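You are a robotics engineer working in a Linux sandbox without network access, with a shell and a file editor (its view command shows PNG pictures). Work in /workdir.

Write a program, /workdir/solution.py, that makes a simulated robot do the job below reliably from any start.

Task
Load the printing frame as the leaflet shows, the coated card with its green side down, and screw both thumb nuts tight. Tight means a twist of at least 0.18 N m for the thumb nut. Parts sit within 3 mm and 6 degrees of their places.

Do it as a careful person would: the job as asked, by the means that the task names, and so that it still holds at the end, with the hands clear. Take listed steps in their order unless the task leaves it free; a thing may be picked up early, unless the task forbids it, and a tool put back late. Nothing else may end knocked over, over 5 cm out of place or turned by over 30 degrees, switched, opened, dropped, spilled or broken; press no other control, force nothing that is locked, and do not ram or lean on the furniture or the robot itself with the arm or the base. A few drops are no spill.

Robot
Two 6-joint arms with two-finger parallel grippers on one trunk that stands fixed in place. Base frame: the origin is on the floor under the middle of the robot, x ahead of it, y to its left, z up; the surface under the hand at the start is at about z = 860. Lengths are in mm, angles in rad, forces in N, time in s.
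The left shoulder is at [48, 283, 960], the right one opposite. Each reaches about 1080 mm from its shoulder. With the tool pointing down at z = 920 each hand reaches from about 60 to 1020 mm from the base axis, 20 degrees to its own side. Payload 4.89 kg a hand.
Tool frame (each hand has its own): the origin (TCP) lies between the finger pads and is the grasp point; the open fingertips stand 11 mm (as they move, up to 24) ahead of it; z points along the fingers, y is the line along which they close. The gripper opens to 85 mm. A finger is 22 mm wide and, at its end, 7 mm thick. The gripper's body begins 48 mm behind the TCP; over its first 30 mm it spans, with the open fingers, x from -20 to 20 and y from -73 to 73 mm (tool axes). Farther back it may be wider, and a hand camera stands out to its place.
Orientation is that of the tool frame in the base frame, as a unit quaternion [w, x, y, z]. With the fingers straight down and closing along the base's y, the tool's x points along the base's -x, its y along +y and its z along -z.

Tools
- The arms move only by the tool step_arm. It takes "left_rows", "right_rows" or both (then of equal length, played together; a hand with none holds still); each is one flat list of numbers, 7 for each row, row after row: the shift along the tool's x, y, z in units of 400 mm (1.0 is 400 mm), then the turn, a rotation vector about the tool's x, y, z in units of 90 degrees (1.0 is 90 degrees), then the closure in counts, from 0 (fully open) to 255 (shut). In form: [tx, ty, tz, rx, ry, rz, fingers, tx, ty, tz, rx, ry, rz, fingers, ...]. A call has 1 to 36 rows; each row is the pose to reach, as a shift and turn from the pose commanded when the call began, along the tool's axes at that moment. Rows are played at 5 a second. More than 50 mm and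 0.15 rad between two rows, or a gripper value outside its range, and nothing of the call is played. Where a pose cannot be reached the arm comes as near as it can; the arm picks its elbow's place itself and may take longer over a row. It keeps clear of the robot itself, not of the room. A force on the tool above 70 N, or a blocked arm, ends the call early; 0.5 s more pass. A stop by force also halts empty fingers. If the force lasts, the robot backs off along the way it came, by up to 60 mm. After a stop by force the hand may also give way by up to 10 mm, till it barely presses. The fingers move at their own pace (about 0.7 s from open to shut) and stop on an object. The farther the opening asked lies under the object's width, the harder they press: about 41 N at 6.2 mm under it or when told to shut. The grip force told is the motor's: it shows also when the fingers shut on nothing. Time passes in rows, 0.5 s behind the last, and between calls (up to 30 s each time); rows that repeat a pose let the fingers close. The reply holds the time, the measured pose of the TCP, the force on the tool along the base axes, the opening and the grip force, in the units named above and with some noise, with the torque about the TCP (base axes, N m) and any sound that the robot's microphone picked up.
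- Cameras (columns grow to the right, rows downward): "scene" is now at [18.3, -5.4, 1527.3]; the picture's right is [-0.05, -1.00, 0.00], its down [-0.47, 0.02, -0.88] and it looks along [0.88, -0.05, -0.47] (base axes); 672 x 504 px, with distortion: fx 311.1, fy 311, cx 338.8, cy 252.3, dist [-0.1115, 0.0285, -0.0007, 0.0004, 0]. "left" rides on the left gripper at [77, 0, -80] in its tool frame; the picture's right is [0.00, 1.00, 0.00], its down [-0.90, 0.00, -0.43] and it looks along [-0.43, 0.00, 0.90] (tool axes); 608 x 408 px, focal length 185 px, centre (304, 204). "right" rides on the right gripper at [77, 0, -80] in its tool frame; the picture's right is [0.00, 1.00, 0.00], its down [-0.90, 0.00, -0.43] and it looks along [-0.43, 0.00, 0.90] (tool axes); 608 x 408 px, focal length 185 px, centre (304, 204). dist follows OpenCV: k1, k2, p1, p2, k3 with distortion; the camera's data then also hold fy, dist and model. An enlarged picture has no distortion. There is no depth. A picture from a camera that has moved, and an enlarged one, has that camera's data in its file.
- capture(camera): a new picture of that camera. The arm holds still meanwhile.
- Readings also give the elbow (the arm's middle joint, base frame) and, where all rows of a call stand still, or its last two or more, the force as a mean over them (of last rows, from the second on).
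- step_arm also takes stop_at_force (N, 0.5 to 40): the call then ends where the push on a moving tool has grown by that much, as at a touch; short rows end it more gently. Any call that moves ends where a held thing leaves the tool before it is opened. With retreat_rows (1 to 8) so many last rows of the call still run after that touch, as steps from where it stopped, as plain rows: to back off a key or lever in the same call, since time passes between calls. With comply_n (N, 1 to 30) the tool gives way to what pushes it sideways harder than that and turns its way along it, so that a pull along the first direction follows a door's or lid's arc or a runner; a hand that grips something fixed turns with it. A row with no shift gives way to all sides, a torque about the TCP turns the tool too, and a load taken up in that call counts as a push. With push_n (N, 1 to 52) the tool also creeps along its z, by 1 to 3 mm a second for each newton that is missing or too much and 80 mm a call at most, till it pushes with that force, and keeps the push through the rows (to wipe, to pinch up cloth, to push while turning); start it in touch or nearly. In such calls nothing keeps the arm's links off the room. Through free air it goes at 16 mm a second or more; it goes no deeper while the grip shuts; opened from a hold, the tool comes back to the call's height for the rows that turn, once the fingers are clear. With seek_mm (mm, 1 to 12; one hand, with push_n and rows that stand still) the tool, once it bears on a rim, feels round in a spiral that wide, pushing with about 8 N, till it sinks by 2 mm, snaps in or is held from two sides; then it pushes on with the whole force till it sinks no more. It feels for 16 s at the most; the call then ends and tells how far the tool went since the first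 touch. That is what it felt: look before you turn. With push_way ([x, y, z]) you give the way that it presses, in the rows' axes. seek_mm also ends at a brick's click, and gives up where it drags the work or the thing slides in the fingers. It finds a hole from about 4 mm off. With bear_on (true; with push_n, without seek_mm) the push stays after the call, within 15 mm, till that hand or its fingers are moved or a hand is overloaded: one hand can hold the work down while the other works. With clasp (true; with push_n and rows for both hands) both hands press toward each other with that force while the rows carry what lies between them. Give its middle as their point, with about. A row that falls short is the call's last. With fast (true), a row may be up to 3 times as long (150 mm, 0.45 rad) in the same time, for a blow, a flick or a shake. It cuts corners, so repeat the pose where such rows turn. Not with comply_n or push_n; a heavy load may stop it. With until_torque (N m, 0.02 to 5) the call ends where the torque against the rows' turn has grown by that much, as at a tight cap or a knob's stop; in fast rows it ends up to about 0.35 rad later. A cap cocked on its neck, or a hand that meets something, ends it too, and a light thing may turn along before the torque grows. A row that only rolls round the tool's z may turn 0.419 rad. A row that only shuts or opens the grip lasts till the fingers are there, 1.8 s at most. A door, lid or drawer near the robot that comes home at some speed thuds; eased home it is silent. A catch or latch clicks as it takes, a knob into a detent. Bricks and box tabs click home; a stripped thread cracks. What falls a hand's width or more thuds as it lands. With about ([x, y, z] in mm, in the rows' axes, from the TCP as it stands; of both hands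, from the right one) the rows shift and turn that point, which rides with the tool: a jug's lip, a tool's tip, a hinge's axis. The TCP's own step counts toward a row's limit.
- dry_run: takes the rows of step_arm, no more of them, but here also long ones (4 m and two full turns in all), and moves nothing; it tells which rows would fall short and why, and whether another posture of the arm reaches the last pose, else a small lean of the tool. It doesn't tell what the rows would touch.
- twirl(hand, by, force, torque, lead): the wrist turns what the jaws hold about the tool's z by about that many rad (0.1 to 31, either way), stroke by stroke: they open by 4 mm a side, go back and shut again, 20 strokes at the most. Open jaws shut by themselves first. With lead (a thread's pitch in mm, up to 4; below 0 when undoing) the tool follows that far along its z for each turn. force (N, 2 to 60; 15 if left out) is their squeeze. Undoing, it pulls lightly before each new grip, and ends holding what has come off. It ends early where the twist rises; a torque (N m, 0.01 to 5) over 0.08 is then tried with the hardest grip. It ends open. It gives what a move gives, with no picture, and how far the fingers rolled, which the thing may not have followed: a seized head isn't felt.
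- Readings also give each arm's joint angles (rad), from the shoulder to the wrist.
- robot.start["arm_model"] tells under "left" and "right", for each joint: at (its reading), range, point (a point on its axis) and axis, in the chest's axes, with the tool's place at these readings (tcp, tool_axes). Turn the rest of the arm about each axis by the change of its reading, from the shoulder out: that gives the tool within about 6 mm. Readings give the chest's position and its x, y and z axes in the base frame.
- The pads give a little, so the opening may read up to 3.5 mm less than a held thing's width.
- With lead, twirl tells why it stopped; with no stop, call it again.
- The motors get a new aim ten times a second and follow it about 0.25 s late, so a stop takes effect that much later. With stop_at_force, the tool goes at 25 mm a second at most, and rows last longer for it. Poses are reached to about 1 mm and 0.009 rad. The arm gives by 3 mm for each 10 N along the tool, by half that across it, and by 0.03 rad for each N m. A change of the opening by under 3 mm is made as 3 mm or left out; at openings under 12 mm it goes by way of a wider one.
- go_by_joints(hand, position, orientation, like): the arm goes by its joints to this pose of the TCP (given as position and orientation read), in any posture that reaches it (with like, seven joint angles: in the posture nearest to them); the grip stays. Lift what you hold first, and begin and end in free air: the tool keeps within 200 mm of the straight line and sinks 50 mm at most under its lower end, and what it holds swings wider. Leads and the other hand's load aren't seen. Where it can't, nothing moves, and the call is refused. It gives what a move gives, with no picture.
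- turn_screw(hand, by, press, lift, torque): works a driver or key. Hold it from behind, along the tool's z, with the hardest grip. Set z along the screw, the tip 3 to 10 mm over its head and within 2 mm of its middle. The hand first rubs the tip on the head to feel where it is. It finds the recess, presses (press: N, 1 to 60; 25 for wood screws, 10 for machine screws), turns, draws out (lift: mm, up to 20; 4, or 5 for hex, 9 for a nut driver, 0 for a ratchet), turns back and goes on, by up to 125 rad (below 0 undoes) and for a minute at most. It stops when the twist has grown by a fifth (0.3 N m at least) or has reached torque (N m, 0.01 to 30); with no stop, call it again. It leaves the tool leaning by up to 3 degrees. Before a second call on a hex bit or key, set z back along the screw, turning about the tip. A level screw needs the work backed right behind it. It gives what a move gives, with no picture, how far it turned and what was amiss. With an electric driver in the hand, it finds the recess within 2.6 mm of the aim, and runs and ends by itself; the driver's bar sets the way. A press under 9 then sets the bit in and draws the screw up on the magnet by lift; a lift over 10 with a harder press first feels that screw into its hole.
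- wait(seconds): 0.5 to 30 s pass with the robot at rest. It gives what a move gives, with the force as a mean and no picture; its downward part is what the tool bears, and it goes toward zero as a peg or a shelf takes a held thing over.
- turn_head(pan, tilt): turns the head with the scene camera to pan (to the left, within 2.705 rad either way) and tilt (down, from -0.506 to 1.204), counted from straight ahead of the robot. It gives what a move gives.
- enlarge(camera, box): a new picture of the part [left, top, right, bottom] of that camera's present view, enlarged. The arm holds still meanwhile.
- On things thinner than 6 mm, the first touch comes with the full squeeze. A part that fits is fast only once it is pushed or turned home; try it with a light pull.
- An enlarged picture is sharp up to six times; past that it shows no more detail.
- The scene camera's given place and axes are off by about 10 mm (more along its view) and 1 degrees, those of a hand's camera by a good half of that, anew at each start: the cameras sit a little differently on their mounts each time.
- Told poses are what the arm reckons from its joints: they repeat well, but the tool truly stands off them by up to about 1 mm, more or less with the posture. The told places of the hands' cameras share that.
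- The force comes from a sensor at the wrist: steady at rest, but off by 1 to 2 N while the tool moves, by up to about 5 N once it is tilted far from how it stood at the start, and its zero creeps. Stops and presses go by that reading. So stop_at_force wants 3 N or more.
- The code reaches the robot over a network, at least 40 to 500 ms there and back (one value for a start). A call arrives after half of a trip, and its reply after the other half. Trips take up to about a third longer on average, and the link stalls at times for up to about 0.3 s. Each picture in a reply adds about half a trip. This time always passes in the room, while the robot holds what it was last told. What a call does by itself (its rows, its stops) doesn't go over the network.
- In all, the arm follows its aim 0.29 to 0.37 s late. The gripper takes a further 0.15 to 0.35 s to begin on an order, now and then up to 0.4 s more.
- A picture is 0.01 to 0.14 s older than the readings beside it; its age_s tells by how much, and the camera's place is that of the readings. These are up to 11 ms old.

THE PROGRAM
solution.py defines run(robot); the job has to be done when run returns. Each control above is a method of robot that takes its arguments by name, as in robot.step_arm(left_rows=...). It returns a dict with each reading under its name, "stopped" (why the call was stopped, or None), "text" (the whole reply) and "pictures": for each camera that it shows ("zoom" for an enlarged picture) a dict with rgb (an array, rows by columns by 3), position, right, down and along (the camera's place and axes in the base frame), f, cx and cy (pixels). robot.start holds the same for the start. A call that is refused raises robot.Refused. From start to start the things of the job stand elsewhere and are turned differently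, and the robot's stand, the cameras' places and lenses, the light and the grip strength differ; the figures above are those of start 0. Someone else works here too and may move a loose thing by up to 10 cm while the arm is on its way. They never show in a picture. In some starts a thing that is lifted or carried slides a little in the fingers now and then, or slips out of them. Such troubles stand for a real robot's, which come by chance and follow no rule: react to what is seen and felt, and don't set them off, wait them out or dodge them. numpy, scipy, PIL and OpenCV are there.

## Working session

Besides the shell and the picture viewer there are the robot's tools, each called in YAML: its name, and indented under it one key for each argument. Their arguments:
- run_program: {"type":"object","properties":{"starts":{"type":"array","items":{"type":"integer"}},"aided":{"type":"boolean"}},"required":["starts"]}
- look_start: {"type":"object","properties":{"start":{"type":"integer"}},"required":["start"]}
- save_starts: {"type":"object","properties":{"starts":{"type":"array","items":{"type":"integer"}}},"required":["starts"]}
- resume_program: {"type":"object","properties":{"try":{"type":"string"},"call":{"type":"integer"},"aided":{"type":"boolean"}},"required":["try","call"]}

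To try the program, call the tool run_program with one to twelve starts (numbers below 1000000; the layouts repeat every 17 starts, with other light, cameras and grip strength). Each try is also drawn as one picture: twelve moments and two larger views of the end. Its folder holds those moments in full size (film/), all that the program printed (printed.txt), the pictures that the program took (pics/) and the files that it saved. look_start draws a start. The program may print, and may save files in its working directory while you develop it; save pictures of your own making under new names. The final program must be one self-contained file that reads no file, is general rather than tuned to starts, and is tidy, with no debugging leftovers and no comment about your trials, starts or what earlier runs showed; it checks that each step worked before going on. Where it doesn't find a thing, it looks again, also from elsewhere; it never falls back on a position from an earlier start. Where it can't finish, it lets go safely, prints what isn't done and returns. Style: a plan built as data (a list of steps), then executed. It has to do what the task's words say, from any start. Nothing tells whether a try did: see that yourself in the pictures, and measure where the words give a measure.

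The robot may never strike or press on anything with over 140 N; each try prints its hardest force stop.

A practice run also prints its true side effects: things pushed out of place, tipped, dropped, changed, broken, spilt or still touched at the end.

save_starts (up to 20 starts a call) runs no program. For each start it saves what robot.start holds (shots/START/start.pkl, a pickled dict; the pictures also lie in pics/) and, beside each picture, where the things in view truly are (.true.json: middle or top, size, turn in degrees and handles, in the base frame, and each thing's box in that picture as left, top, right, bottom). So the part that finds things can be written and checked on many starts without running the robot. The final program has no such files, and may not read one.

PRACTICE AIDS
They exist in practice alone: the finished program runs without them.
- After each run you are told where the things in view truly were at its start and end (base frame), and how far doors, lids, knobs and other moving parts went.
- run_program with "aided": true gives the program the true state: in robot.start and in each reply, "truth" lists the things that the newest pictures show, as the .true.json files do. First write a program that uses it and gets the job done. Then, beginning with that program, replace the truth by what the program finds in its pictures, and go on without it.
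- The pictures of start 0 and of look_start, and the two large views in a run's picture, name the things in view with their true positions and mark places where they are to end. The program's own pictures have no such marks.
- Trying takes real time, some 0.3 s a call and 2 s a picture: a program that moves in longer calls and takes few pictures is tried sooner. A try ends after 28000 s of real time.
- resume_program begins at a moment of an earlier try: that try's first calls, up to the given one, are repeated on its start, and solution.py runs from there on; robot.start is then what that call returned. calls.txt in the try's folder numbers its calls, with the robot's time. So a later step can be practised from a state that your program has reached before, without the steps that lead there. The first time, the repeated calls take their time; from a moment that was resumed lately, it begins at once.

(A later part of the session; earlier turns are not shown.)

```bash
cd /workdir/dev; ls -la; cat build.sh; wc -l p*.py debug.py
```

```text
total 220
drwxr-xr-x 2 agent agent  4096 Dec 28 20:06 .
drwxr-xr-x 8 agent agent  4096 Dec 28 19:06 ..
-rwxr-xr-x 1 agent agent   288 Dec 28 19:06 build.sh
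-rw-r--r-- 1 agent agent  3527 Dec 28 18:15 cal.pkl
-rw-r--r-- 1 agent agent  2555 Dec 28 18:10 col.py
-rw-r--r-- 1 agent agent   676 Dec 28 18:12 col2.py
-rw-r--r-- 1 agent agent  6508 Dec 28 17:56 collect.py
-rw-r--r-- 1 agent agent   931 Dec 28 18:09 data.py
-rw-r--r-- 1 agent agent  7137 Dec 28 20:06 debug.py
-rw-r--r-- 1 agent agent  1281 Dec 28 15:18 k1.py
-rw-r--r-- 1 agent agent  1067 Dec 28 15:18 kin.py
-rw-r--r-- 1 agent agent  2689 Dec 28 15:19 lib0.py
-rw-r--r-- 1 agent agent  1063 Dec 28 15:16 meas.py
-rw-r--r-- 1 agent agent   496 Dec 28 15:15 mont.py
-rw-r--r-- 1 agent agent  2530 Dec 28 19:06 p1_base.py
-rw-r--r-- 1 agent agent  6594 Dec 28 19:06 p2_arm.py
-rw-r--r-- 1 agent agent  8766 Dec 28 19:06 p3_kit.py
-rw-r--r-- 1 agent agent 14800 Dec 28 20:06 p4_vision.py
-rw-r--r-- 1 agent agent  9152 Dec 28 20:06 p5_plan.py
-rw-r--r-- 1 agent agent 23869 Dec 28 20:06 p6_job.py
-rw-r--r-- 1 agent agent  1161 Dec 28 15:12 t1.py
-rw-r--r-- 1 agent agent   461 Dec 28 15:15 t2.py
-rw-r--r-- 1 agent agent  1307 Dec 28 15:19 t3.py
-rw-r--r-- 1 agent agent  2432 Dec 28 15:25 t4.py
-rw-r--r-- 1 agent agent   917 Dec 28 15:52 t5.py
-rw-r--r-- 1 agent agent  1268 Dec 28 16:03 t6.py
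-rw-r--r-- 1 agent agent   599 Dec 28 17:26 t7.py
-rw-r--r-- 1 agent agent  1562 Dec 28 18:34 v0.py
-rw-r--r-- 1 agent agent  1059 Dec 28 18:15 v1.py
-rw-r--r-- 1 agent agent  1409 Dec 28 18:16 v2.py
-rw-r--r-- 1 agent agent  1983 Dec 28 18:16 v3.py
-rw-r--r-- 1 agent agent  2113 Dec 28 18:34 v4.py
-rw-r--r-- 1 agent agent  1152 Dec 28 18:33 v5.py
-rw-r--r-- 1 agent agent  2541 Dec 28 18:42 v6.py
-rw-r--r-- 1 agent agent  2105 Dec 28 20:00 w0.py
-rw-r--r-- 1 agent agent  1074 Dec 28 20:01 w1.py
-rw-r--r-- 1 agent agent   497 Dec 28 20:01 w2.py
-rw-r--r-- 1 agent agent  1919 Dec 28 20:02 w3.py
-rw-r--r-- 1 agent agent   739 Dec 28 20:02 w4.py
-rw-r--r-- 1 agent agent   857 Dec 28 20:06 w5.py
#!/bin/bash
# build.sh [final | dev [extra.py ...]]
cd /workdir/dev
cat p1_base.py p2_arm.py p3_kit.py p4_vision.py p5_plan.py p6_job.py > ../solution.py
if [ "$1" != final ]; then shift; cat debug.py "$@" >> ../solution.py; fi
python -m py_compile ../solution.py && wc -l ../solution.py
   96 p1_base.py
  142 p2_arm.py
  199 p3_kit.py
  259 p4_vision.py
  169 p5_plan.py
  479 p6_job.py
  110 debug.py
 1454 total
```

```bash
cd /workdir/dev; cat p1_base.py p2_arm.py p3_kit.py
```

```text
"""Load the printing frame and screw its two thumb nuts tight.

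Lengths are in mm and angles in degrees unless a name says otherwise.  A pose is a 4 x 4 matrix.
A flat part has x across it, y along it and z out of its upper face; a nut has z out of its head.
"""
from collections import namedtuple
from dataclasses import dataclass
from functools import cache, cached_property
from itertools import product

import cv2
import numpy as np
from scipy import ndimage
from scipy.optimize import least_squares
from scipy.spatial.transform import Rotation
from scipy.special import expit

X, Y, Z = np.eye(3)


class Trouble(Exception):
    """A step did not work out."""


# ---------------------------------------------------------------- geometry

def unit(v):
    return np.asarray(v, float) / np.linalg.norm(v, axis=-1, keepdims=True)


def pose(position=(0, 0, 0), axes=np.eye(3)):
    result = np.eye(4)
    result[:3, :3], result[:3, 3] = axes, position
    return result


def shift(x=0.0, y=0.0, z=0.0):
    return pose((x, y, z))


def spin(rotation_vector):
    return pose(axes=cv2.Rodrigues(np.array(rotation_vector, float))[0])


def turn(axis, degrees):
    return spin(np.asarray(axis) * np.radians(degrees))


def inverse(a):
    return pose(-a[:3, :3].T @ a[:3, 3], a[:3, :3].T)


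def apply(a, points):
    return np.asarray(points, float) @ a[:3, :3].T + a[:3, 3]


def rotation_vector(a):
    return Rotation.from_matrix(a[:3, :3]).as_rotvec()


def nudged(a, change):
    """The pose a, shifted by change[:3] and turned by change[3:] (rad) in its own axes."""
    return a @ pose(change[:3]) @ spin(change[3:])


def gap(a, b):
    """Distance and angle between two poses."""
    between = inverse(a) @ b
    return np.linalg.norm(between[:3, 3]), np.degrees(np.linalg.norm(rotation_vector(between)))


def angle(u, v):
    return np.degrees(np.arccos(np.clip(unit(u) @ unit(v), -1, 1)))


def yaw_of(a):
    return np.degrees(np.arctan2(-a[0, 1], a[1, 1]))


def levelled(a):
    return pose(a[:3, 3]) @ turn(Z, yaw_of(a))


def upright(position, axis):
    """The pose at a position whose z is swung the shortest way onto an axis."""
    side = np.cross(Z, axis)
    swing = turn(unit(side) if np.linalg.norm(side) > 1e-9 else X, angle(Z, axis))
    return pose(position) @ swing


def pointing_down(yaw, lean=0.0):
    """Tool axes.  A positive lean swings the fingers toward the camera's side, raising the camera."""
    return turn(Z, yaw) @ turn(Y, 180 + lean)


OVER, HALF_TURN = turn(Y, 180), turn(Z, 180)


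# ---------------------------------------------------------------- arms

UPPER_ARM, FOREARM, WRIST_LINK, HAND_LENGTH, ARM_OFFSET = 425.0, 392.2, 99.7, 242.1, 133.3
FULL_OPENING, PAD_HALF = 85.3, 11.0
SQUEEZE, GRIP_ROOM = 3.5, 10.0


def fingertip_lead(opening):
    """How far the fingertips stand ahead of the tool's origin."""
    return np.sqrt(57.5 ** 2 - (opening / 2 - 5.5) ** 2) - 33.0


def closing_advance(width):
    """How far the fingertips move ahead while they close on a thing."""
    return fingertip_lead(width) - fingertip_lead(width + GRIP_ROOM)


def swing_and_roll(tool):
    """Split tool axes into a swing away from straight down and a yaw about the vertical."""
    swing = upright((0, 0, 0), -tool[:3, 2])
    return rotation_vector(swing), yaw_of(inverse(swing) @ tool)


def poses_between(start, end, extra_roll, step, step_angle):
    (swing0, roll0), (swing1, roll1) = swing_and_roll(start), swing_and_roll(end)
    roll = (roll1 - roll0 + 180) % 360 - 180 + extra_roll
    sweep = np.degrees(np.linalg.norm(swing1 - swing0))
    travel = end[:3, 3] - start[:3, 3]
    sweep = np.hypot(sweep, roll) + 0.4 * min(sweep, abs(roll))
    count = int(np.ceil(max(np.linalg.norm(travel) / step, sweep / step_angle, 1)))
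    return [pose(start[:3, 3] + travel * t) @ spin(swing0 + (swing1 - swing0) * t)
            @ pointing_down(roll0 + roll * t) for t in np.arange(1, count + 1) / count]


class Arm:
    """One arm with its gripper: reach, paths and readings."""

    def __init__(self, robot, name, readings):
        self.robot, self.name, self.readings = robot, name, readings
        self.side = 1 if name == "left" else -1
        self.shoulder = np.add(robot.start["arm_model"][name]["point"][0], readings["chest position"])
        self.opening = FULL_OPENING

    @property
    def tool(self):
        w, x, y, z = self.readings[f"{self.name}_orientation"]
        return pose(self.readings[f"{self.name}_position"], Rotation.from_quat([x, y, z, w]).as_matrix())

    @property
    def width(self):
        return self.readings[f"{self.name}_width"]

    @property
    def force(self):
        return np.array(self.readings[f"{self.name}_wrist_force"])

    def holds(self, width):
        return abs(self.width - width) < 2.5 and self.readings[f"{self.name}_grasp_force"] > 3

    def heading(self, point):
        """The direction from the shoulder to a point."""
        dx, dy = (np.asarray(point) - self.shoulder)[:2]
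        return np.degrees(np.arctan2(dy, dx))

    def posture(self, tool):
        """Reach to spare (mm), the wrist's bend and its roll at a tool pose."""
        wrist = tool[:3, 3] - HAND_LENGTH * tool[:3, 2] - self.shoulder
        radius = max(np.hypot(wrist[0], wrist[1]), ARM_OFFSET)
        pan = np.arctan2(wrist[1], wrist[0]) + self.side * np.arcsin(ARM_OFFSET / radius)
        inward = self.side * np.array([np.sin(pan), -np.cos(pan), 0.0])
        link = self.side * unit(np.cross(inward, tool[:3, 2]))
        stretch = np.linalg.norm(wrist - WRIST_LINK * link - ARM_OFFSET * inward)
        roll = np.degrees(np.arctan2(link @ tool[:3, 1], -link @ tool[:3, 0]))
        return min(UPPER_ARM + FOREARM - stretch, stretch - 200), angle(inward, tool[:3, 2]), roll

    def reaches(self, *tools, spare=10.0):
        return all(reach > spare and 20 < bend < 155 and abs(roll) < 163
                   for reach, bend, roll in map(self.posture, tools))

    def within_reach(self, tool):
        """The tool pose, drawn back toward the shoulder as far as the arm needs."""
        back = -unit((tool[:3, 3] - self.shoulder) * (1, 1, 0))
        poses = (pose(retreat * back) @ tool for retreat in range(0, 500, 5))
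        return next((p for p in poses if self.reaches(p, spare=5)), tool)

    def path(self, start, end, step, step_angle):
        """Poses along a straight line, rolling whichever way the wrist allows."""
        for extra_roll in (0, -360, 360):
            poses = poses_between(start, end, extra_roll, step, step_angle)
            reach, bend, roll = np.array([self.posture(p) for p in [start] + poses]).T
            if reach[1:].min() > 1 and bend.min() > 10 and np.abs(roll[1:]).max() < 171 \
                    and np.abs(np.diff(roll)).max() < 45:
                return poses
        raise Trouble(f"the {self.name} arm has no way to {end[:3, 3].round()}")

    def play(self, rows, **options):
        """Play (pose, opening) rows.  Returns why the arm stopped early, or None."""
        origin = self.tool
        while rows:
            numbers = []
            for tool, opening in rows[:36]:
                change = inverse(origin) @ tool
                swing = rotation_vector(change)
                if numbers and np.linalg.norm(swing) > 2.8:
                    break
                closure = np.clip(255 * (1 - opening / FULL_OPENING), 0, 255)
                numbers += [*(change[:3, 3] / 400), *(swing / (np.pi / 2)), closure]
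            origin, self.opening = rows[len(numbers) // 7 - 1]
            rows = rows[len(numbers) // 7:]
            reply = self.robot.step_arm(**{f"{self.name}_rows": [float(n) for n in numbers]}, **options)
            self.readings.update(reply)
            if reply["stopped"]:
                return reply["stopped"]
        return None

    def move(self, *targets, step=40.0, step_angle=8.0, opening=None, **options):
        """Go through the targets in straight lines.  Returns why the arm stopped early, or None."""
        poses = [self.tool]
        for target in targets:
            poses += self.path(poses[-1], target, step, step_angle)
        opening = self.opening if opening is None else opening
        return self.play([(p, opening) for p in poses[1:] + poses[-1:]], **options)

    def go(self, *targets, within=3.0, **options):
        """Move through free air and make sure of arriving."""
        stopped = self.move(*targets, **options)
        for _ in range(3):
            distance, degrees = gap(self.tool, targets[-1])
            if stopped or distance > 12 or (distance < within and degrees < 1.0):
                break
            stopped = self.move(targets[-1])
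        if stopped or gap(self.tool, targets[-1])[0] > 3 + within:
            raise Trouble(f"the {self.name} hand did not arrive: {stopped}")

    def feel(self, target, force=4.0, step=2.0):
        """Creep toward a target.  Returns whether something was touched on the way."""
        return self.move(target, step=step, step_angle=2.0, stop_at_force=force) is not None

    def fingers(self, opening):
        self.play([(self.tool, opening)])


# ---------------------------------------------------------------- shapes

def box(xs, ys, zs):
    """A box as (pose of its middle, half sizes)."""
    return pose(np.mean([xs, ys, zs], axis=1)), np.ptp([xs, ys, zs], axis=1) / 2


def carried(by, boxes):
    return [(by @ middle, half) for middle, half in boxes]


def corners(boxes):
    return np.vstack([apply(middle, np.array(list(product((-1, 1), repeat=3))) * half) for middle, half in boxes])


def crossings(origins, directions, boxes, margin=0.0):
    """Where rays enter and leave each box (boxes x rays); they miss it where enter > leave."""
    middles, halves = np.array([m for m, _ in boxes]), np.array([h for _, h in boxes])[:, None] + margin
    start = (np.atleast_2d(origins) - middles[:, None, :3, 3]) @ middles[:, :3, :3]
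    along = np.atleast_2d(directions) @ middles[:, :3, :3] + 1e-9
    low, high = (-halves - start) / along, (halves - start) / along
    return np.minimum(low, high).max(axis=2), np.maximum(low, high).min(axis=2)


def height_under(points, boxes, margin=0.0):
    """The top of whatever stands at the points' places on the bench."""
    enter, leave = crossings(np.asarray(points) * (1, 1, 0), Z, boxes, np.array([margin, margin, 0]))
    return np.where(enter < leave, leave, 0).max(axis=0)


def hand_boxes(opening):
    """The pads, knuckles, links and palm of a gripper, in its tool frame."""
    lead, half = fingertip_lead(opening), opening / 2
    boxes = [box((-20, 20), (-73, 73), (-78, -48))]
    for side in (-1, 1):
        boxes += [box((-PAD_HALF, PAD_HALF), (side * half, side * (half + 7)), (lead - 38, lead)),
                  box((-8, 8), (side * (half + 5), side * (half + 15)), (lead - 48, lead - 14)),
                  box((-17, 17), (side * (half - 6), side * (half + 28)), (-50, lead - 37))]
    return boxes


WRIST_BOXES = [box((-42, 42), (-45, 45), (-190, -78)), box((40, 95), (-25, 25), (-110, -70)),
               box((-60, 60), (-60, 60), (-300, -190))]


@cache
def hand_points(width):
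    """Points on the edges of a hand that holds this width, and of the same hand just before it closes."""
    opened = carried(shift(z=closing_advance(width)), hand_boxes(width + GRIP_ROOM))
    edges = np.array([np.roll(point, k) for point in product(np.linspace(-1, 1, 21), (-1, 1), (-1, 1))
                      for k in range(3)])
    return np.vstack([apply(middle, edges * half) for middle, half in hand_boxes(width) + opened + WRIST_BOXES])


def outline_edges(outline, z, up=1, spacing=1.5):
    """Points on a closed, level edge: rows of position, direction and the two faces' normals."""
    rows = []
    for a, b in zip(outline, np.roll(outline, -1, axis=0)):
        along = unit(np.append(np.subtract(b, a), 0))
        count = max(int(np.linalg.norm(np.subtract(b, a)) / spacing), 1)
        rows += [(np.append(a + np.subtract(b, a) * t, z), along, up * Z, np.cross(along, Z))
                 for t in (np.arange(count) + 0.5) / count]
    return np.array(rows)


def rectangle(half_x, half_y):
    return np.array([(half_x, -half_y), (half_x, half_y), (-half_x, half_y), (-half_x, -half_y)])


def circle(radius, y=0.0, count=16):
    turns = np.arange(count) * 2 * np.pi / count
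    return np.column_stack([np.cos(turns), np.sin(turns)]) * radius / np.cos(np.pi / count) + (0, y)


# ---------------------------------------------------------------- the kit

STUD_PLACES, STUD_RADIUS, STUD_HEIGHT = (-56.0, 56.0), 3.0, 21.0
FRAME_HEIGHT, BOARD_THICKNESS, RAIL_HEIGHT = 18.0, 8.0, 10.0
FRAME_HALF, POCKET_HALF, NOTCH_HALF, NOTCH_DEPTH = (46.0, 70.0), (29.2, 43.2), 13.5, 12.0
BOARD = box((-165, 75), (-320, 300), (-FRAME_HEIGHT - BOARD_THICKNESS, -FRAME_HEIGHT))
BENCH = box((-600, 400), (-900, 900), (-60, -FRAME_HEIGHT - BOARD_THICKNESS))

BITE = 4.5

# tool: the tool's pose on the part; spare: how much higher the fingers may stay and still hold it.
Grip = namedtuple("Grip", "cost tool spare")


@dataclass(eq=False)
class Part:
    """A thing of the kit.  Its seat is the height of its middle over the frame's top."""
    name: str
    size: tuple
    colours: tuple
    seat: float = 0.0
    wrong_side: str = None
    holes: tuple = ()
    glossy: bool = False
    rail: tuple = ((-17.5, 17.5), (19, 25))
    pose: np.ndarray = None
    home: np.ndarray = None
    solid_depth = 30.0

    @property
    def body(self):
        return [(np.eye(4), np.array(self.size) / 2)]

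    @property
    def face_height(self):
        return self.size[2] / 2

    @property
    def faces(self):
        return [(self.colours, np.eye(4))] + ([((self.wrong_side,), OVER)] if self.wrong_side else [])

    @property
    def rails(self):
        """The two rails that the part lies on at first, about a point on the board."""
        return [box(self.rail[0], np.multiply(self.rail[1], end), (0, RAIL_HEIGHT)) for end in (-1, 1)]

    @property
    def entry(self):
        """How far over its seat the part meets the pocket or the studs that guide it."""
        return (STUD_HEIGHT if self.holes else 0) - self.seat + self.face_height

    @cached_property
    def grips(self):
        """Grips across the part's width, from either face."""
        grips = []
        offsets = {sign * offset for sign in (-1, 1) for offset in (0, 1, 2, 3, 4, 6, 12, 20, 30)}
        for (_, side), yaw, lean, offset in product(self.faces, (-90, 90), range(-24, 31, 6), offsets):
            bite = BITE + 0.1 * abs(lean)
            tips = shift(0, offset, self.face_height - bite + PAD_HALF * np.sin(np.radians(abs(lean))))
            tool = side @ tips @ pointing_down(yaw, lean) @ shift(z=-fingertip_lead(self.size[0]))
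            grips.append(Grip(0.1 * max(lean, -2 * lean) + 0.1 * abs(offset), tool, bite - 1.3 - 0.04 * abs(lean)))
        return sorted(grips, key=lambda grip: grip.cost)

    @cached_property
    def edges(self):
        outlines = [rectangle(self.size[0] / 2, self.size[1] / 2)] + [circle(4.0, y)[::-1] for y in self.holes]
        return np.vstack([outline_edges(outlines[0], -self.face_height, -1)]
                         + [outline_edges(outline, self.face_height) for outline in outlines])


class Frame(Part):
    """The printing frame; its origin is the middle of its top."""
    face_height, solid_depth = 0.0, 16.0

    @property
    def body(self):
        (outer_x, outer_y), (inner_x, inner_y) = FRAME_HALF, POCKET_HALF
        boxes = [box((-outer_x, outer_x), (-outer_y, outer_y), (-FRAME_HEIGHT, -NOTCH_DEPTH - 2))]
        for side, y in zip((-1, 1), STUD_PLACES):
            boxes += [box((-outer_x, outer_x), (side * inner_y, side * outer_y), (-FRAME_HEIGHT, 0)),
                      box((side * inner_x, side * outer_x), (-inner_y, inner_y), (-FRAME_HEIGHT, -NOTCH_DEPTH)),
                      box((-STUD_RADIUS, STUD_RADIUS), (y - STUD_RADIUS, y + STUD_RADIUS), (0, STUD_HEIGHT))]
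            boxes += [box((side * inner_x, side * outer_x), (end * NOTCH_HALF, end * inner_y), (-FRAME_HEIGHT, 0))
                      for end in (-1, 1)]
        return boxes

    @cached_property
    def edges(self):
        (outer_x, outer_y), (inner_x, inner_y) = FRAME_HALF, POCKET_HALF
        right = [(inner_x, inner_y), (inner_x, NOTCH_HALF), (outer_x, NOTCH_HALF), (outer_x, outer_y)]
        half = np.vstack([right, np.multiply(right, (-1, 1))[::-1]])
        return np.vstack([outline_edges(half, 0), outline_edges(-half, 0)]
                         + [outline_edges(circle(2.0, y), STUD_HEIGHT) for y in STUD_PLACES])


class Nut(Part):
    """A thumb nut; its origin is the middle of its head."""
    face_height = 0.0
    HEAD_HALF, HUB_END = 4.75, -10.25
    RINGS = np.array([(12.2, HEAD_HALF), (12.75, 3.7), (12.75, -3.7), (12.2, -HEAD_HALF), (7.0, HUB_END)])

    @property
    def body(self):
        return [box((-12, 12), (-12, 12), (-self.HEAD_HALF, self.HEAD_HALF)), box((-6, 6), (-6, 6), (self.HUB_END, 0))]

    @property
    def entry(self):
        return STUD_HEIGHT - self.seat - self.HUB_END

    @cached_property
    def grips(self):
        """Grips across the head, from all round."""
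        grips = []
        for yaw, lean, offset in product(range(0, 360, 15), range(-180, 180, 10), (0, -4, 4)):
            tool = pointing_down(yaw, lean) @ shift(offset, 0, 5.5 - fingertip_lead(self.size[0]))
            grips.append(Grip(0.05 * abs(lean - 20) + 0.3 * abs(offset), tool, 3.0))
        return sorted(grips, key=lambda grip: grip.cost)

    def extent(self, axis, directions):
        """How far the nut reaches from its origin in each direction."""
        along = np.asarray(directions) @ axis
        across = np.sqrt(np.maximum(1 - along ** 2, 1e-4))
        return np.max(np.multiply.outer(across, self.RINGS[:, 0]) + np.multiply.outer(along, self.RINGS[:, 1]), axis=-1)
```

```bash
cd /workdir/dev; cat p4_vision.py p5_plan.py
```

```text
# ---------------------------------------------------------------- vision

# Colours as logarithms of red / green, green / blue and brightness against the bench: mean and spread.
COLOURS = {
    "wood": ((0.005, 0.025, 0.10), (0.03, 0.05, 0.40)),
    "teal": ((-0.37, -0.16, 0.23), (0.05, 0.05, 0.35)),
    "black": ((-0.14, -0.26, -1.10), (0.06, 0.08, 0.40)),
    "white": ((-0.17, -0.21, 0.40), (0.04, 0.05, 0.40)),
    "green": ((-0.27, 0.64, 0.37), (0.06, 0.15, 0.40)),
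    "cream": ((-0.14, -0.17, 0.50), (0.035, 0.045, 0.35)),
    "red": ((0.86, -0.16, -0.80), (0.20, 0.10, 0.40)),
    "orange": ((0.16, 0.21, 0.10), (0.04, 0.07, 0.35)),
    "steel": ((-0.13, -0.19, 0.12), (0.04, 0.06, 0.50)),
    "mahogany": ((0.09, -0.10, -0.55), (0.08, 0.07, 0.40)),
}


def tones(rgb):
    red, green, blue = np.moveaxis(np.log(rgb + 4.0), -1, 0)
    return np.stack([red - green, green - blue, green], axis=-1)


def camera_pose(picture):
    return pose(picture["position"], np.transpose([picture["right"], picture["down"], picture["along"]]))


class View:
    """A picture, where it was taken from, and the boxes that hide a part of it."""

    def __init__(self, picture, camera, bench_tone=0.0, screens=()):
        self.rgb = cv2.GaussianBlur(picture["rgb"].astype(np.float32), (0, 0), 1.0)
        self.focal, self.centre = picture["f"], np.array([picture["cx"], picture["cy"]]) - 0.5
        self.camera, self.bench_tone, self.screens = camera, bench_tone, list(screens)

    @property
    def eye(self):
        return self.camera[:3, 3]

    def project(self, points):
        local = apply(inverse(self.camera), points)
        return local[..., :2] / np.maximum(local[..., 2:], 1e-3) * self.focal + self.centre

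    def rays(self, pixels):
        """Directions in the camera's own axes."""
        return np.concatenate([(pixels - self.centre) / self.focal, np.ones_like(pixels[..., :1])], axis=-1)

    def sample(self, pixels):
        return cv2.remap(self.rgb, pixels.astype(np.float32), None, cv2.INTER_LINEAR, borderMode=cv2.BORDER_REPLICATE)

    def blocked(self, points, boxes, margin):
        """Which points have one of the boxes in front of them."""
        if not len(boxes):
            return np.zeros(len(points), bool)
        enter, leave = crossings(self.eye, points - self.eye, boxes, margin)
        return ((enter < leave) & (enter < 1) & (leave > 0)).any(axis=0)

    def shows(self, points, others=()):
        """Which points lie in the picture with nothing in front of them."""
        pixels = self.project(points)
        inside = ((pixels > 3) & (pixels < np.array(self.rgb.shape[1::-1]) - 4)).all(axis=1)
        return inside & ~self.blocked(points, self.screens, 0.5) & ~self.blocked(points, others, -0.3)

    def likeness(self, rgb, colours):
        """From 0 to 1, how much more like one of these colours than like bare wood each pixel is."""
        tone = tones(rgb) - self.bench_tone
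        if "brass" in colours:
            glare = (rgb[..., 1] > 235) & (rgb[..., 2] < 0.85 * rgb[..., 1])
            return np.maximum(expit((tone[..., 1] - tone[..., 0] - 0.23) * 30) * (tone[..., 0] > -0.16), glare)

        def distance(colour):
            return np.sum(((tone - COLOURS[colour][0]) / COLOURS[colour][1]) ** 2, axis=-1)
        return expit((np.minimum(distance("wood"), 14) - np.min([distance(c) for c in colours], axis=0)) / 2)

    def plan_view(self, plane, half_x, half_y, cell):
        """The picture laid flat on a plane: its grid of points, their colours and which are seen."""
        xs, ys = (np.arange(-(half // cell), half // cell + 1) * cell for half in (half_x, half_y))
        grid = apply(plane, np.stack([*np.meshgrid(xs, ys, indexing="ij"), np.zeros((len(xs), len(ys)))], axis=-1))
        return grid, self.sample(self.project(grid)), self.shows(grid.reshape(-1, 3)).reshape(grid.shape[:2])


def spot(view, part, colours, around, reach, swing=90):
    """Places near a pose where the part's colours fill its outline and end there: (score, pose), best first."""
    cell = 1.0 if max(reach) < 40 else 2.0
    radius = np.hypot(*part.size[:2]) / 2 + 6
    grid, rgb, seen = view.plan_view(around @ shift(z=part.face_height), reach[0] + radius, reach[1] + radius, cell)
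    like = ((view.likeness(rgb, colours) - 0.5) * seen).astype(np.float32)
    border = int(radius // cell)
    x, y = np.meshgrid(*[np.arange(-border, border + 1) * cell] * 2, indexing="ij")
    yaws = np.arange(-swing, swing + 1, 5 if swing > 20 else 2.5)
    scores = []
    for cos, sin in zip(np.cos(np.radians(yaws)), np.sin(np.radians(yaws))):
        beyond = np.maximum(abs(x * cos + y * sin) - part.size[0] / 2, abs(y * cos - x * sin) - part.size[1] / 2)
        inside, fringe = (beyond < 0) & (beyond > -part.solid_depth), (beyond > 0) & (beyond < 6)
        kernel = (inside / inside.sum() - 0.7 * fringe / fringe.sum()).astype(np.float32)
        scores.append(cv2.filter2D(like, -1, kernel)[border:-border, border:-border] + 0.15)
    best, which = np.max(scores, axis=0), np.argmax(scores, axis=0)
    peaks = np.argwhere((best == ndimage.maximum_filter(best, int(30 / cell))) & (best > 0.4))
    found = [(best[i, j], pose(grid[i + border, j + border], around[:3, :3]) @ turn(Z, yaws[which[i, j]])
              @ shift(z=-part.face_height)) for i, j in peaks]
    return sorted(found, key=lambda item: -item[0])


def edge_marks(view, part, at, reach, others=()):
    """Look for the part's edges within a reach of where they should be.

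    Returns the model points that found an edge, the normals (camera axes) of the planes through the
    camera and those edges, and the share of the visible points that found one close by.
    """
    points, along, top, flank = part.edges.transpose(1, 0, 2)
    to_eye = apply(inverse(at), view.eye) - points
    facing = np.maximum(np.sum(top * to_eye, axis=1), np.sum(flank * to_eye, axis=1)) > 0
    wanted = facing & view.shows(apply(at, points), others)
    points, along, scale = points[wanted], along[wanted], view.focal / np.linalg.norm(to_eye[wanted], axis=1)
    if len(points) < 20:
        return points[:0], points[:0], 0.0
    pixels = view.project(apply(at, points))
    tangent = unit(view.project(apply(at, points + along)) - pixels)
    normal = tangent[:, ::-1] * (1, -1)
    width = max(reach * scale.mean(), 1.0)
    offsets = np.arange(-np.ceil(2 * width) - 2, np.ceil(2 * width) + 2.1, 0.5)
    lines = pixels[:, None] + offsets[:, None] * normal[:, None]
    profile = np.mean([view.sample(lines + slide * tangent[:, None]) for slide in (-2, -1, 0, 1, 2)], axis=0)
    steps = profile[:, 2:] - profile[:, :-2]
    if part.glossy:
        redness, blueness, _ = view.bench_tone + COLOURS["white"][0]
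        sheen = unit(np.exp([redness, 0, -blueness]))
        steps = 2.5 * (steps - 0.85 * (steps @ sheen)[..., None] * sheen)
    slope = np.linalg.norm(steps, axis=2)
    before, here, after = slope[:, :-2], slope[:, 1:-1], slope[:, 2:]
    contrast = here / (profile[:, 2:-2].mean(axis=2) + 30)
    merit = ((here >= before) & (here > after) & (contrast > 0.015)) * contrast / (contrast + 0.08)
    choice = np.argmax(merit * np.exp(-(offsets[2:-2] / width) ** 2 / 2), axis=1)
    before, here, after, merit = (a[np.arange(len(points)), choice] for a in (before, here, after, merit))
    offset = offsets[2:-2][choice] + 0.25 * (before - after) / np.minimum(before - 2 * here + after, -1e-6)
    hit = merit > 0
    edge = (pixels + offset[:, None] * normal)[hit]
    planes = unit(np.cross(view.rays(edge), view.rays(edge + tangent[hit])))
    return points[hit], planes, np.mean(hit & (abs(offset) < np.maximum(0.4 * scale, 1.0)))


def misfit(points, planes, at, camera):
    return np.sum(apply(inverse(camera) @ at, points) * planes, axis=1)


WIDE_REACHES = (6.0, 4.0, 3.0, 2.0, 1.2, 0.7, 0.4)


def fit_edges(views, part, guess, slack, others=(), reaches=WIDE_REACHES[2:]):
    """Settle a part's edges onto those in the views.  slack: how far (mm, rad) the guess may be out."""
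    change = np.zeros(6)
    for reach in reaches:
        marks = [(*edge_marks(view, part, nudged(guess, change), reach, others)[:2], view) for view in views]

        def residuals(trial):
            at = nudged(guess, trial)
            return np.concatenate([softened(misfit(points, planes, at, view.camera), reach / 2) / 0.7
                                   for points, planes, view in marks] + [trial / slack])
        change = least_squares(residuals, change, method="lm", x_scale=slack, max_nfev=60).x
    at = nudged(guess, change)
    return at, min(edge_marks(view, part, at, reaches[-1], others)[2] for view in views)


def softened(errors, scale):
    """Errors whose squares grow only slowly beyond a scale, so that stray marks count for little."""
    return np.sign(errors) * scale * np.sqrt(np.log1p((errors / scale) ** 2))


def locate(view, part, guess, reach, others=(), held=False):
    """The pose of a flat part within a reach of a guess, by its colour and then by its edges, and their support."""
    under = OVER if apply(inverse(guess), view.eye)[2] < 0 else np.eye(4)
    guess = guess @ under
    plane = guess if held else levelled(guess)
    found = [(score, at, side) for (colours, side), height in product(part.faces, (0, -0.6 * reach, 0.6 * reach))
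             for score, at in spot(view, part, colours, plane @ shift(z=height), (reach, reach), 10 + reach / 2)]
    if not found and not held:
        raise Trouble(f"the {part.name} is not where it was")
    _, start, side = max(found, key=lambda item: item[0], default=(0, guess, under))
    starts = [start, guess] if held or gap(start, guess)[0] < 10 else [start]
    slack = (3, 3, 3, 0.05, 0.004 if held or part.holes else 0.05, 0.05)
    fits = [fit_edges([view], part, at, slack, others) for at in starts]
    for tilt in ((0, 0, 0), (0.2, 0, 0), (-0.2, 0, 0), (0, 0.25, 0), (0, -0.25, 0))[:3 if held else 5]:
        if max(support for _, support in fits) < 0.85:
            slack = (10, 10, 20, 0.2, 0.004 if held else 0.2 * part.size[0] / part.size[1], 0.1)
            fits.append(fit_edges([view], part, start @ spin(tilt), slack, others, WIDE_REACHES))
    at, support = max(fits, key=lambda fit: fit[1] - min(0.01 * angle(fit[0][:3, 2], plane[:3, 2]), 0.05))
    return at @ (under if held else side), support


def mount_correction(views, sightings, part):
    """How the camera truly sits on its mount, from one still part that it saw from several sides."""
    marks = [edge_marks(view, part, at, 0.4)[:2] for view, at in zip(views, sightings)]

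    def residuals(trial):
        correction, at = nudged(np.eye(4), trial[:6]), nudged(sightings[0], trial[6:])
        errors = [softened(misfit(*mark, at, view.camera @ correction), 1.0) for mark, view in zip(marks, views)]
        return np.concatenate(errors + [trial[:6] / (5, 5, 10, 0.01, 0.01, 0.01), at[:2, 2] / 0.005])
    result = least_squares(residuals, np.zeros(12), x_scale="jac")
    return nudged(np.eye(4), result.x[:6]), nudged(sightings[0], result.x[6:]), np.sqrt(np.mean(result.fun[:-8] ** 2))


def nut_marks(view, point, others=(), brass_things=()):
    """The brass blob at a point: the eye, normals of the planes that graze it, and the ray to its hole if seen."""
    pixel, scale = view.project(point), view.focal / np.linalg.norm(point - view.eye)
    rows, columns = np.indices(view.rgb.shape[:2])
    distance = np.hypot(columns - pixel[0], rows - pixel[1]) / scale
    brush = cv2.getStructuringElement(cv2.MORPH_ELLIPSE, (int(scale) * 2 + 1,) * 2)
    brass = ((view.likeness(view.rgb, ("brass",)) > 0.5) & (distance < 45)).astype(np.uint8)
    labels, count = ndimage.label(cv2.morphologyEx(cv2.morphologyEx(brass, cv2.MORPH_CLOSE, brush),
                                                   cv2.MORPH_OPEN, brush))
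    central = np.bincount(labels[distance < 14], minlength=count + 2)[1:]
    if central.max() < 100 * scale ** 2:
        raise Trouble("a nut is not where it was")
    blob = ndimage.binary_fill_holes(labels == 1 + central.argmax())
    pixels = np.argwhere(blob)[:, ::-1]
    outward = unit(circle(1.0, count=32))
    rim = pixels[np.argmax(pixels @ outward.T, axis=0)] + 0.3 * outward
    beside = unit(view.rays(rim + 2 * outward)) @ view.camera[:3, :3].T * view.focal / scale
    true_rim = view.shows(view.eye + 0.93 * beside, others) & ~view.blocked(view.eye + 2 * beside, brass_things, 1.5)
    if true_rim.sum() < 12:
        raise Trouble("a nut is too much hidden")
    planes = unit(np.cross(view.rays(rim + outward[:, ::-1] * (-1, 1)), view.rays(rim)))[true_rim] @ view.camera[:3, :3].T

    green = view.rgb[..., 1]
    surround = cv2.morphologyEx(green, cv2.MORPH_CLOSE, np.ones((int(7.5 * scale),) * 2, np.uint8))
    labels, count = ndimage.label(cv2.morphologyEx((green < 0.7 * surround).astype(np.uint8), cv2.MORPH_OPEN, brush))
    for label in np.setdiff1d(labels[blob], np.append(labels[~blob], 0)):
        dark = labels == label
        near = cv2.dilate(dark.astype(np.uint8), brush)
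        border = cv2.dilate(near, brush) > near
        pixels = np.argwhere(dark)[:, ::-1]
        narrow, wide = 4 * np.sqrt(np.linalg.eigvalsh(np.cov(pixels.T))) / scale
        if 5.2 < wide < 7.8 and narrow > 2 and np.percentile(green[border], 10) > 1.3 * np.median(green[dark]):
            return view.eye, planes, unit(view.camera[:3, :3] @ view.rays(pixels.mean(axis=0)))
    return view.eye, planes, None


def fit_nut(sightings, nut, guess, slack):
    """Settle a nut into its outlines.  Returns its pose and the remaining error (mm)."""
    def residuals(trial):
        at = nudged(guess, np.append(trial, 0))
        middle, axis, errors = at[:3, 3], at[:3, 2], []
        for eye, planes, hole in sightings:
            errors.append(planes @ (middle - eye) + nut.extent(axis, planes))
            if hole is not None:
                mouth = middle + axis * (nut.HEAD_HALF if hole @ axis < 0 else nut.HUB_END)
                errors += [np.cross(hole, mouth - eye)] * 6
        return np.append(softened(np.concatenate(errors), 0.5), trial / slack[:5])
    result = least_squares(residuals, np.zeros(5), method="lm", x_scale=(1, 1, 1, 0.1, 0.1), max_nfev=150)
    return nudged(guess, np.append(result.x, 0)), np.sqrt(np.mean(result.fun[:-5] ** 2))


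def guess_nut(sightings, nut, near):
    """Try a nut in all attitudes.  Returns the best pose, its error and the error of the best other attitude."""
    axes = [axis for axis in product((-1, 0, 1), repeat=3) if np.abs(axis).sum() in (1, 3)]
    fits = [fit_nut(sightings, nut, upright(near, axis), (30, 30, 30, 9, 9)) for axis in axes]
    best, error = min(fits, key=lambda fit: fit[1])
    return best, error, min((other for at, other in fits if angle(at[:3, 2], best[:3, 2]) > 15), default=np.inf)


# ---------------------------------------------------------------- planning

# drop: from how high the part may be let go; entry: how far over the pose it meets what guides it.
Goal = namedtuple("Goal", "cost kind pose drop entry")


def kit():
    plate = (56, 84, 3)
    return [Part("glass pane", plate, ("teal",), -12.5),
            Part("negative", (56, 84, 2), ("black", "white"), -10.0, glossy=True),
            Part("coated card", plate, ("cream",), -7.5, wrong_side="green"),
            Part("felt pad", plate, ("red",), -4.5),
            Part("pressure back", (56, 84, 6), ("orange",), 0.0),
            Part("pressure bar", (20, 134, 4), ("steel",), 5.0, holes=STUD_PLACES, rail=((-14.5, 14.5), (26, 34))),
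            Nut("first nut", (26, 26, 15), ("brass",), 23.25),
            Nut("second nut", (26, 26, 15), ("brass",), 23.25)]


class Bench:
    """What is known to stand where, and how a part can get from there to its seat."""

    def __init__(self):
        self.frame = Frame("frame", (92, 140, 18), ("mahogany",))
        self.parts = kit()
        self.nuts = [part for part in self.parts if isinstance(part, Nut)]

    def part(self, name):
        return next(part for part in self.parts if part.name == name)

    @property
    def studs(self):
        return [self.frame.pose @ shift(y=y) for y in STUD_PLACES]

    def move_frame(self, at):
        """Take a new measure of the frame; what lies on its board goes along."""
        for part in self.parts:
            if part.pose is not None and self.frame.pose is not None:
                part.pose = at @ inverse(self.frame.pose) @ part.pose
        self.frame.pose = at

    def note_rails(self, part):
        on_board = inverse(self.frame.pose) @ part.pose
        if abs(on_board[2, 3] - part.face_height + FRAME_HEIGHT - RAIL_HEIGHT) < 5 and abs(on_board[2, 2]) > 0.99:
            part.home = levelled(on_board)
            part.home[2, 3] = -FRAME_HEIGHT

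    def bodies(self, but):
        return [piece for part in self.parts + [self.frame] if part is not but and part.pose is not None
                for piece in carried(part.pose, part.body)]

    def obstacles(self, but):
        rails = [rail for part in self.parts if part.home is not None for rail in carried(part.home, part.rails)]
        return carried(self.frame.pose, [BENCH, BOARD] + rails) + self.bodies(but)

    def is_near_frame(self, at):
        return self.frame.pose is not None and np.linalg.norm((at - self.frame.pose)[:2, 3]) < 100

    def beyond_board(self, points):
        """How far points lie outside the board, not counting the clear bench toward the robot."""
        on_board = apply(inverse(self.frame.pose @ BOARD[0]), points)
        return np.maximum(on_board[..., 0] - BOARD[1][0], abs(on_board[..., 1]) - BOARD[1][1])

    def brass_things(self, but):
        """The studs and the other nut, which a picture may merge with a nut."""
        studs = carried(self.frame.pose, [box((-3, 3), (y - 3, y + 3), (0, STUD_HEIGHT)) for y in STUD_PLACES])
        return studs + [piece for nut in self.nuts if nut is not but and nut.pose is not None
                        for piece in carried(nut.pose, nut.body)]

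    def stud_under(self, nut):
        """The stud that a nut sits on, or None."""
        for stud in self.studs:
            on_stud = inverse(stud) @ nut.pose
            if np.linalg.norm(on_stud[:2, 3]) < 3 and on_stud[2, 3] < nut.seat + 3 and on_stud[2, 2] > 0.96:
                return stud
        return None

    def is_seated(self, part):
        if isinstance(part, Nut):
            return self.stud_under(part) is not None
        error = inverse(self.frame.pose @ shift(z=part.seat)) @ part.pose
        return (np.linalg.norm(error[:2, 3]) < 4 and error[2, 3] < 0.6 * part.entry + 1.4
                and abs((yaw_of(error) + 90) % 180 - 90) < 3 and angle(error[:3, 2], Z) < 0.42 * part.entry)

    def free_place(self, obstacles, room):
        """A bare place on the board in front of the frame, or None."""
        for y in sorted(range(-250, 251, 10), key=abs):
            place = self.frame.pose @ shift(-115, y, -FRAME_HEIGHT)
            if height_under(place[:3, 3], obstacles, room)[0] < place[2, 3] + 1:
                return [place]
        return []

    def goals(self, part):
        """The part's seat, and after it the places where it can be left to be gripped anew."""
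        frame, obstacles = self.frame.pose, self.obstacles(part)
        if isinstance(part, Nut):
            taken = [nut.pose[:3, 3] for nut in self.nuts if nut is not part and nut.pose is not None]
            places = [Goal(0, "seat", stud @ shift(z=part.seat), 4, part.entry) for stud in self.studs
                      if all(np.linalg.norm((stud[:3, 3] - other)[:2]) > 10 for other in taken)]
            for place in self.free_place(obstacles, 35):
                places += [Goal(20, "rest", place @ shift(z=-part.HUB_END), 2, 0),
                           Goal(40, "rest", place @ shift(z=part.size[0] / 2) @ turn(Y, -90), 2, 0)]
            return [goal._replace(pose=goal.pose @ turn(Z, yaw)) for goal in places for yaw in range(0, 360, 15)]

        ends = (np.eye(4), HALF_TURN)
        goals = [Goal(0, "seat", frame @ shift(z=part.seat) @ end, min(part.entry - 1.2, 10), part.entry)
                 for end in ends[:len(part.faces)]]
        if part.wrong_side:
            between = shift(frame[0, 3] - 250, 0, frame[2, 3] + 65)
            goals += [Goal(5, "other hand", between @ turn(X, tilt) @ end, 0, 0) for tilt in (-90, 90) for end in ends]
        rests = [(20, frame @ other.home @ shift(z=RAIL_HEIGHT)) for other in self.parts
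                 if other.home is not None and other.rail == part.rail]
        rests += [(40, place) for place in self.free_place(obstacles, 48)]
        for (cost, rest), end, (_, side) in product(rests, ends, part.faces):
            at = rest @ shift(z=part.face_height) @ end @ side
            if height_under(apply(at, part.edges[::4, 0]), obstacles, 3.0).max() < rest[2, 3] + 1:
                goals.append(Goal(cost + 2 * (end is HALF_TURN), "rest", at, 6, 0))
        return goals

    def fit_hand(self, hand, tool, width, obstacles, caution):
        """How far the hand must stay over a pose, and how awkward that pose is; None if it is out of the question."""
        if tool[2, 2] > -0.3 or not hand.reaches(tool, shift(z=20) @ tool, spare=12 * caution):
            return None
        points = apply(tool, hand_points(width))
        heights = points[:, 2] - self.frame.pose[2, 3]
        overhang = np.max(self.beyond_board(points[heights < 90]), initial=0)
        near = [(middle, half) for middle, half in obstacles
                if np.linalg.norm((middle - tool)[:2, 3]) < np.linalg.norm(half) + 160]
        rise = np.max(height_under(points[heights < 35], near, 1.2 * caution) - points[heights < 35, 2], initial=0)
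        roll = max(abs(hand.posture(tool)[2]) - 100, 0)
        return rise, 0.05 * overhang + 3 * (1 + tool[2, 2]) + 10 * abs(tool[2, 1]) + roll / 30

    def best_goal(self, hand, part, grip, goals, obstacles, caution, limit=np.inf):
        """The cheapest goal for a hand that has the part by this grip: (cost, goal or None)."""
        best = (limit, None)
        for goal in goals:
            tool = goal.pose @ grip
            if goal.cost >= best[0] or (goal.kind == "other hand" and not offers(hand, tool, goal.pose, part)):
                continue
            fit = self.fit_hand(hand, tool, part.size[0], obstacles, caution)
            if fit and fit[0] <= goal.drop and goal.cost + 0.3 * fit[0] + fit[1] < best[0]:
                best = (goal.cost + 0.3 * fit[0] + fit[1], goal)
        return best

    def best_grip(self, part, hands, allowed=lambda tool: True):
        """The hand and the grip that bring the part nearest to its seat; the first hand is preferred."""
        goals, obstacles = self.goals(part), self.obstacles(part)
        sunk = height_under(part.pose[:3, 3], obstacles, -3.0)[0] + part.face_height - part.pose[2, 3]
        at = shift(z=np.clip(sunk, 0, 3)) @ part.pose
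        best = (np.inf, None, None)
        for grip, hand in product(part.grips, hands):
            cost, tool = grip.cost + 2 * hands.index(hand), at @ grip.tool
            fit = cost < best[0] and allowed(tool) and self.fit_hand(hand, tool, part.size[0], obstacles, 1.0)
            if fit and fit[0] <= grip.spare:
                cost += fit[1] + 3 * fit[0] / grip.spare
                held = inverse(at) @ shift(z=fit[0]) @ tool
                onward, goal = self.best_goal(hand, part, held, goals, obstacles, 1.0, best[0] - cost)
                if goal:
                    best = (cost + onward, hand, grip)
        if best[1] is None:
            raise Trouble(f"there is no room to grip the {part.name}")
        return best[1:]


def offers(hand, tool, at, part):
    """Whether a hand holds an upright card by its upper end, with its right face to the other hand."""
    tips = apply(tool, (0, 0, fingertip_lead(part.size[0])))
    return tips[2] > at[2, 3] + 26 and at[1, 2] * hand.side < 0 and tool[1, 2] * hand.side < 0
```

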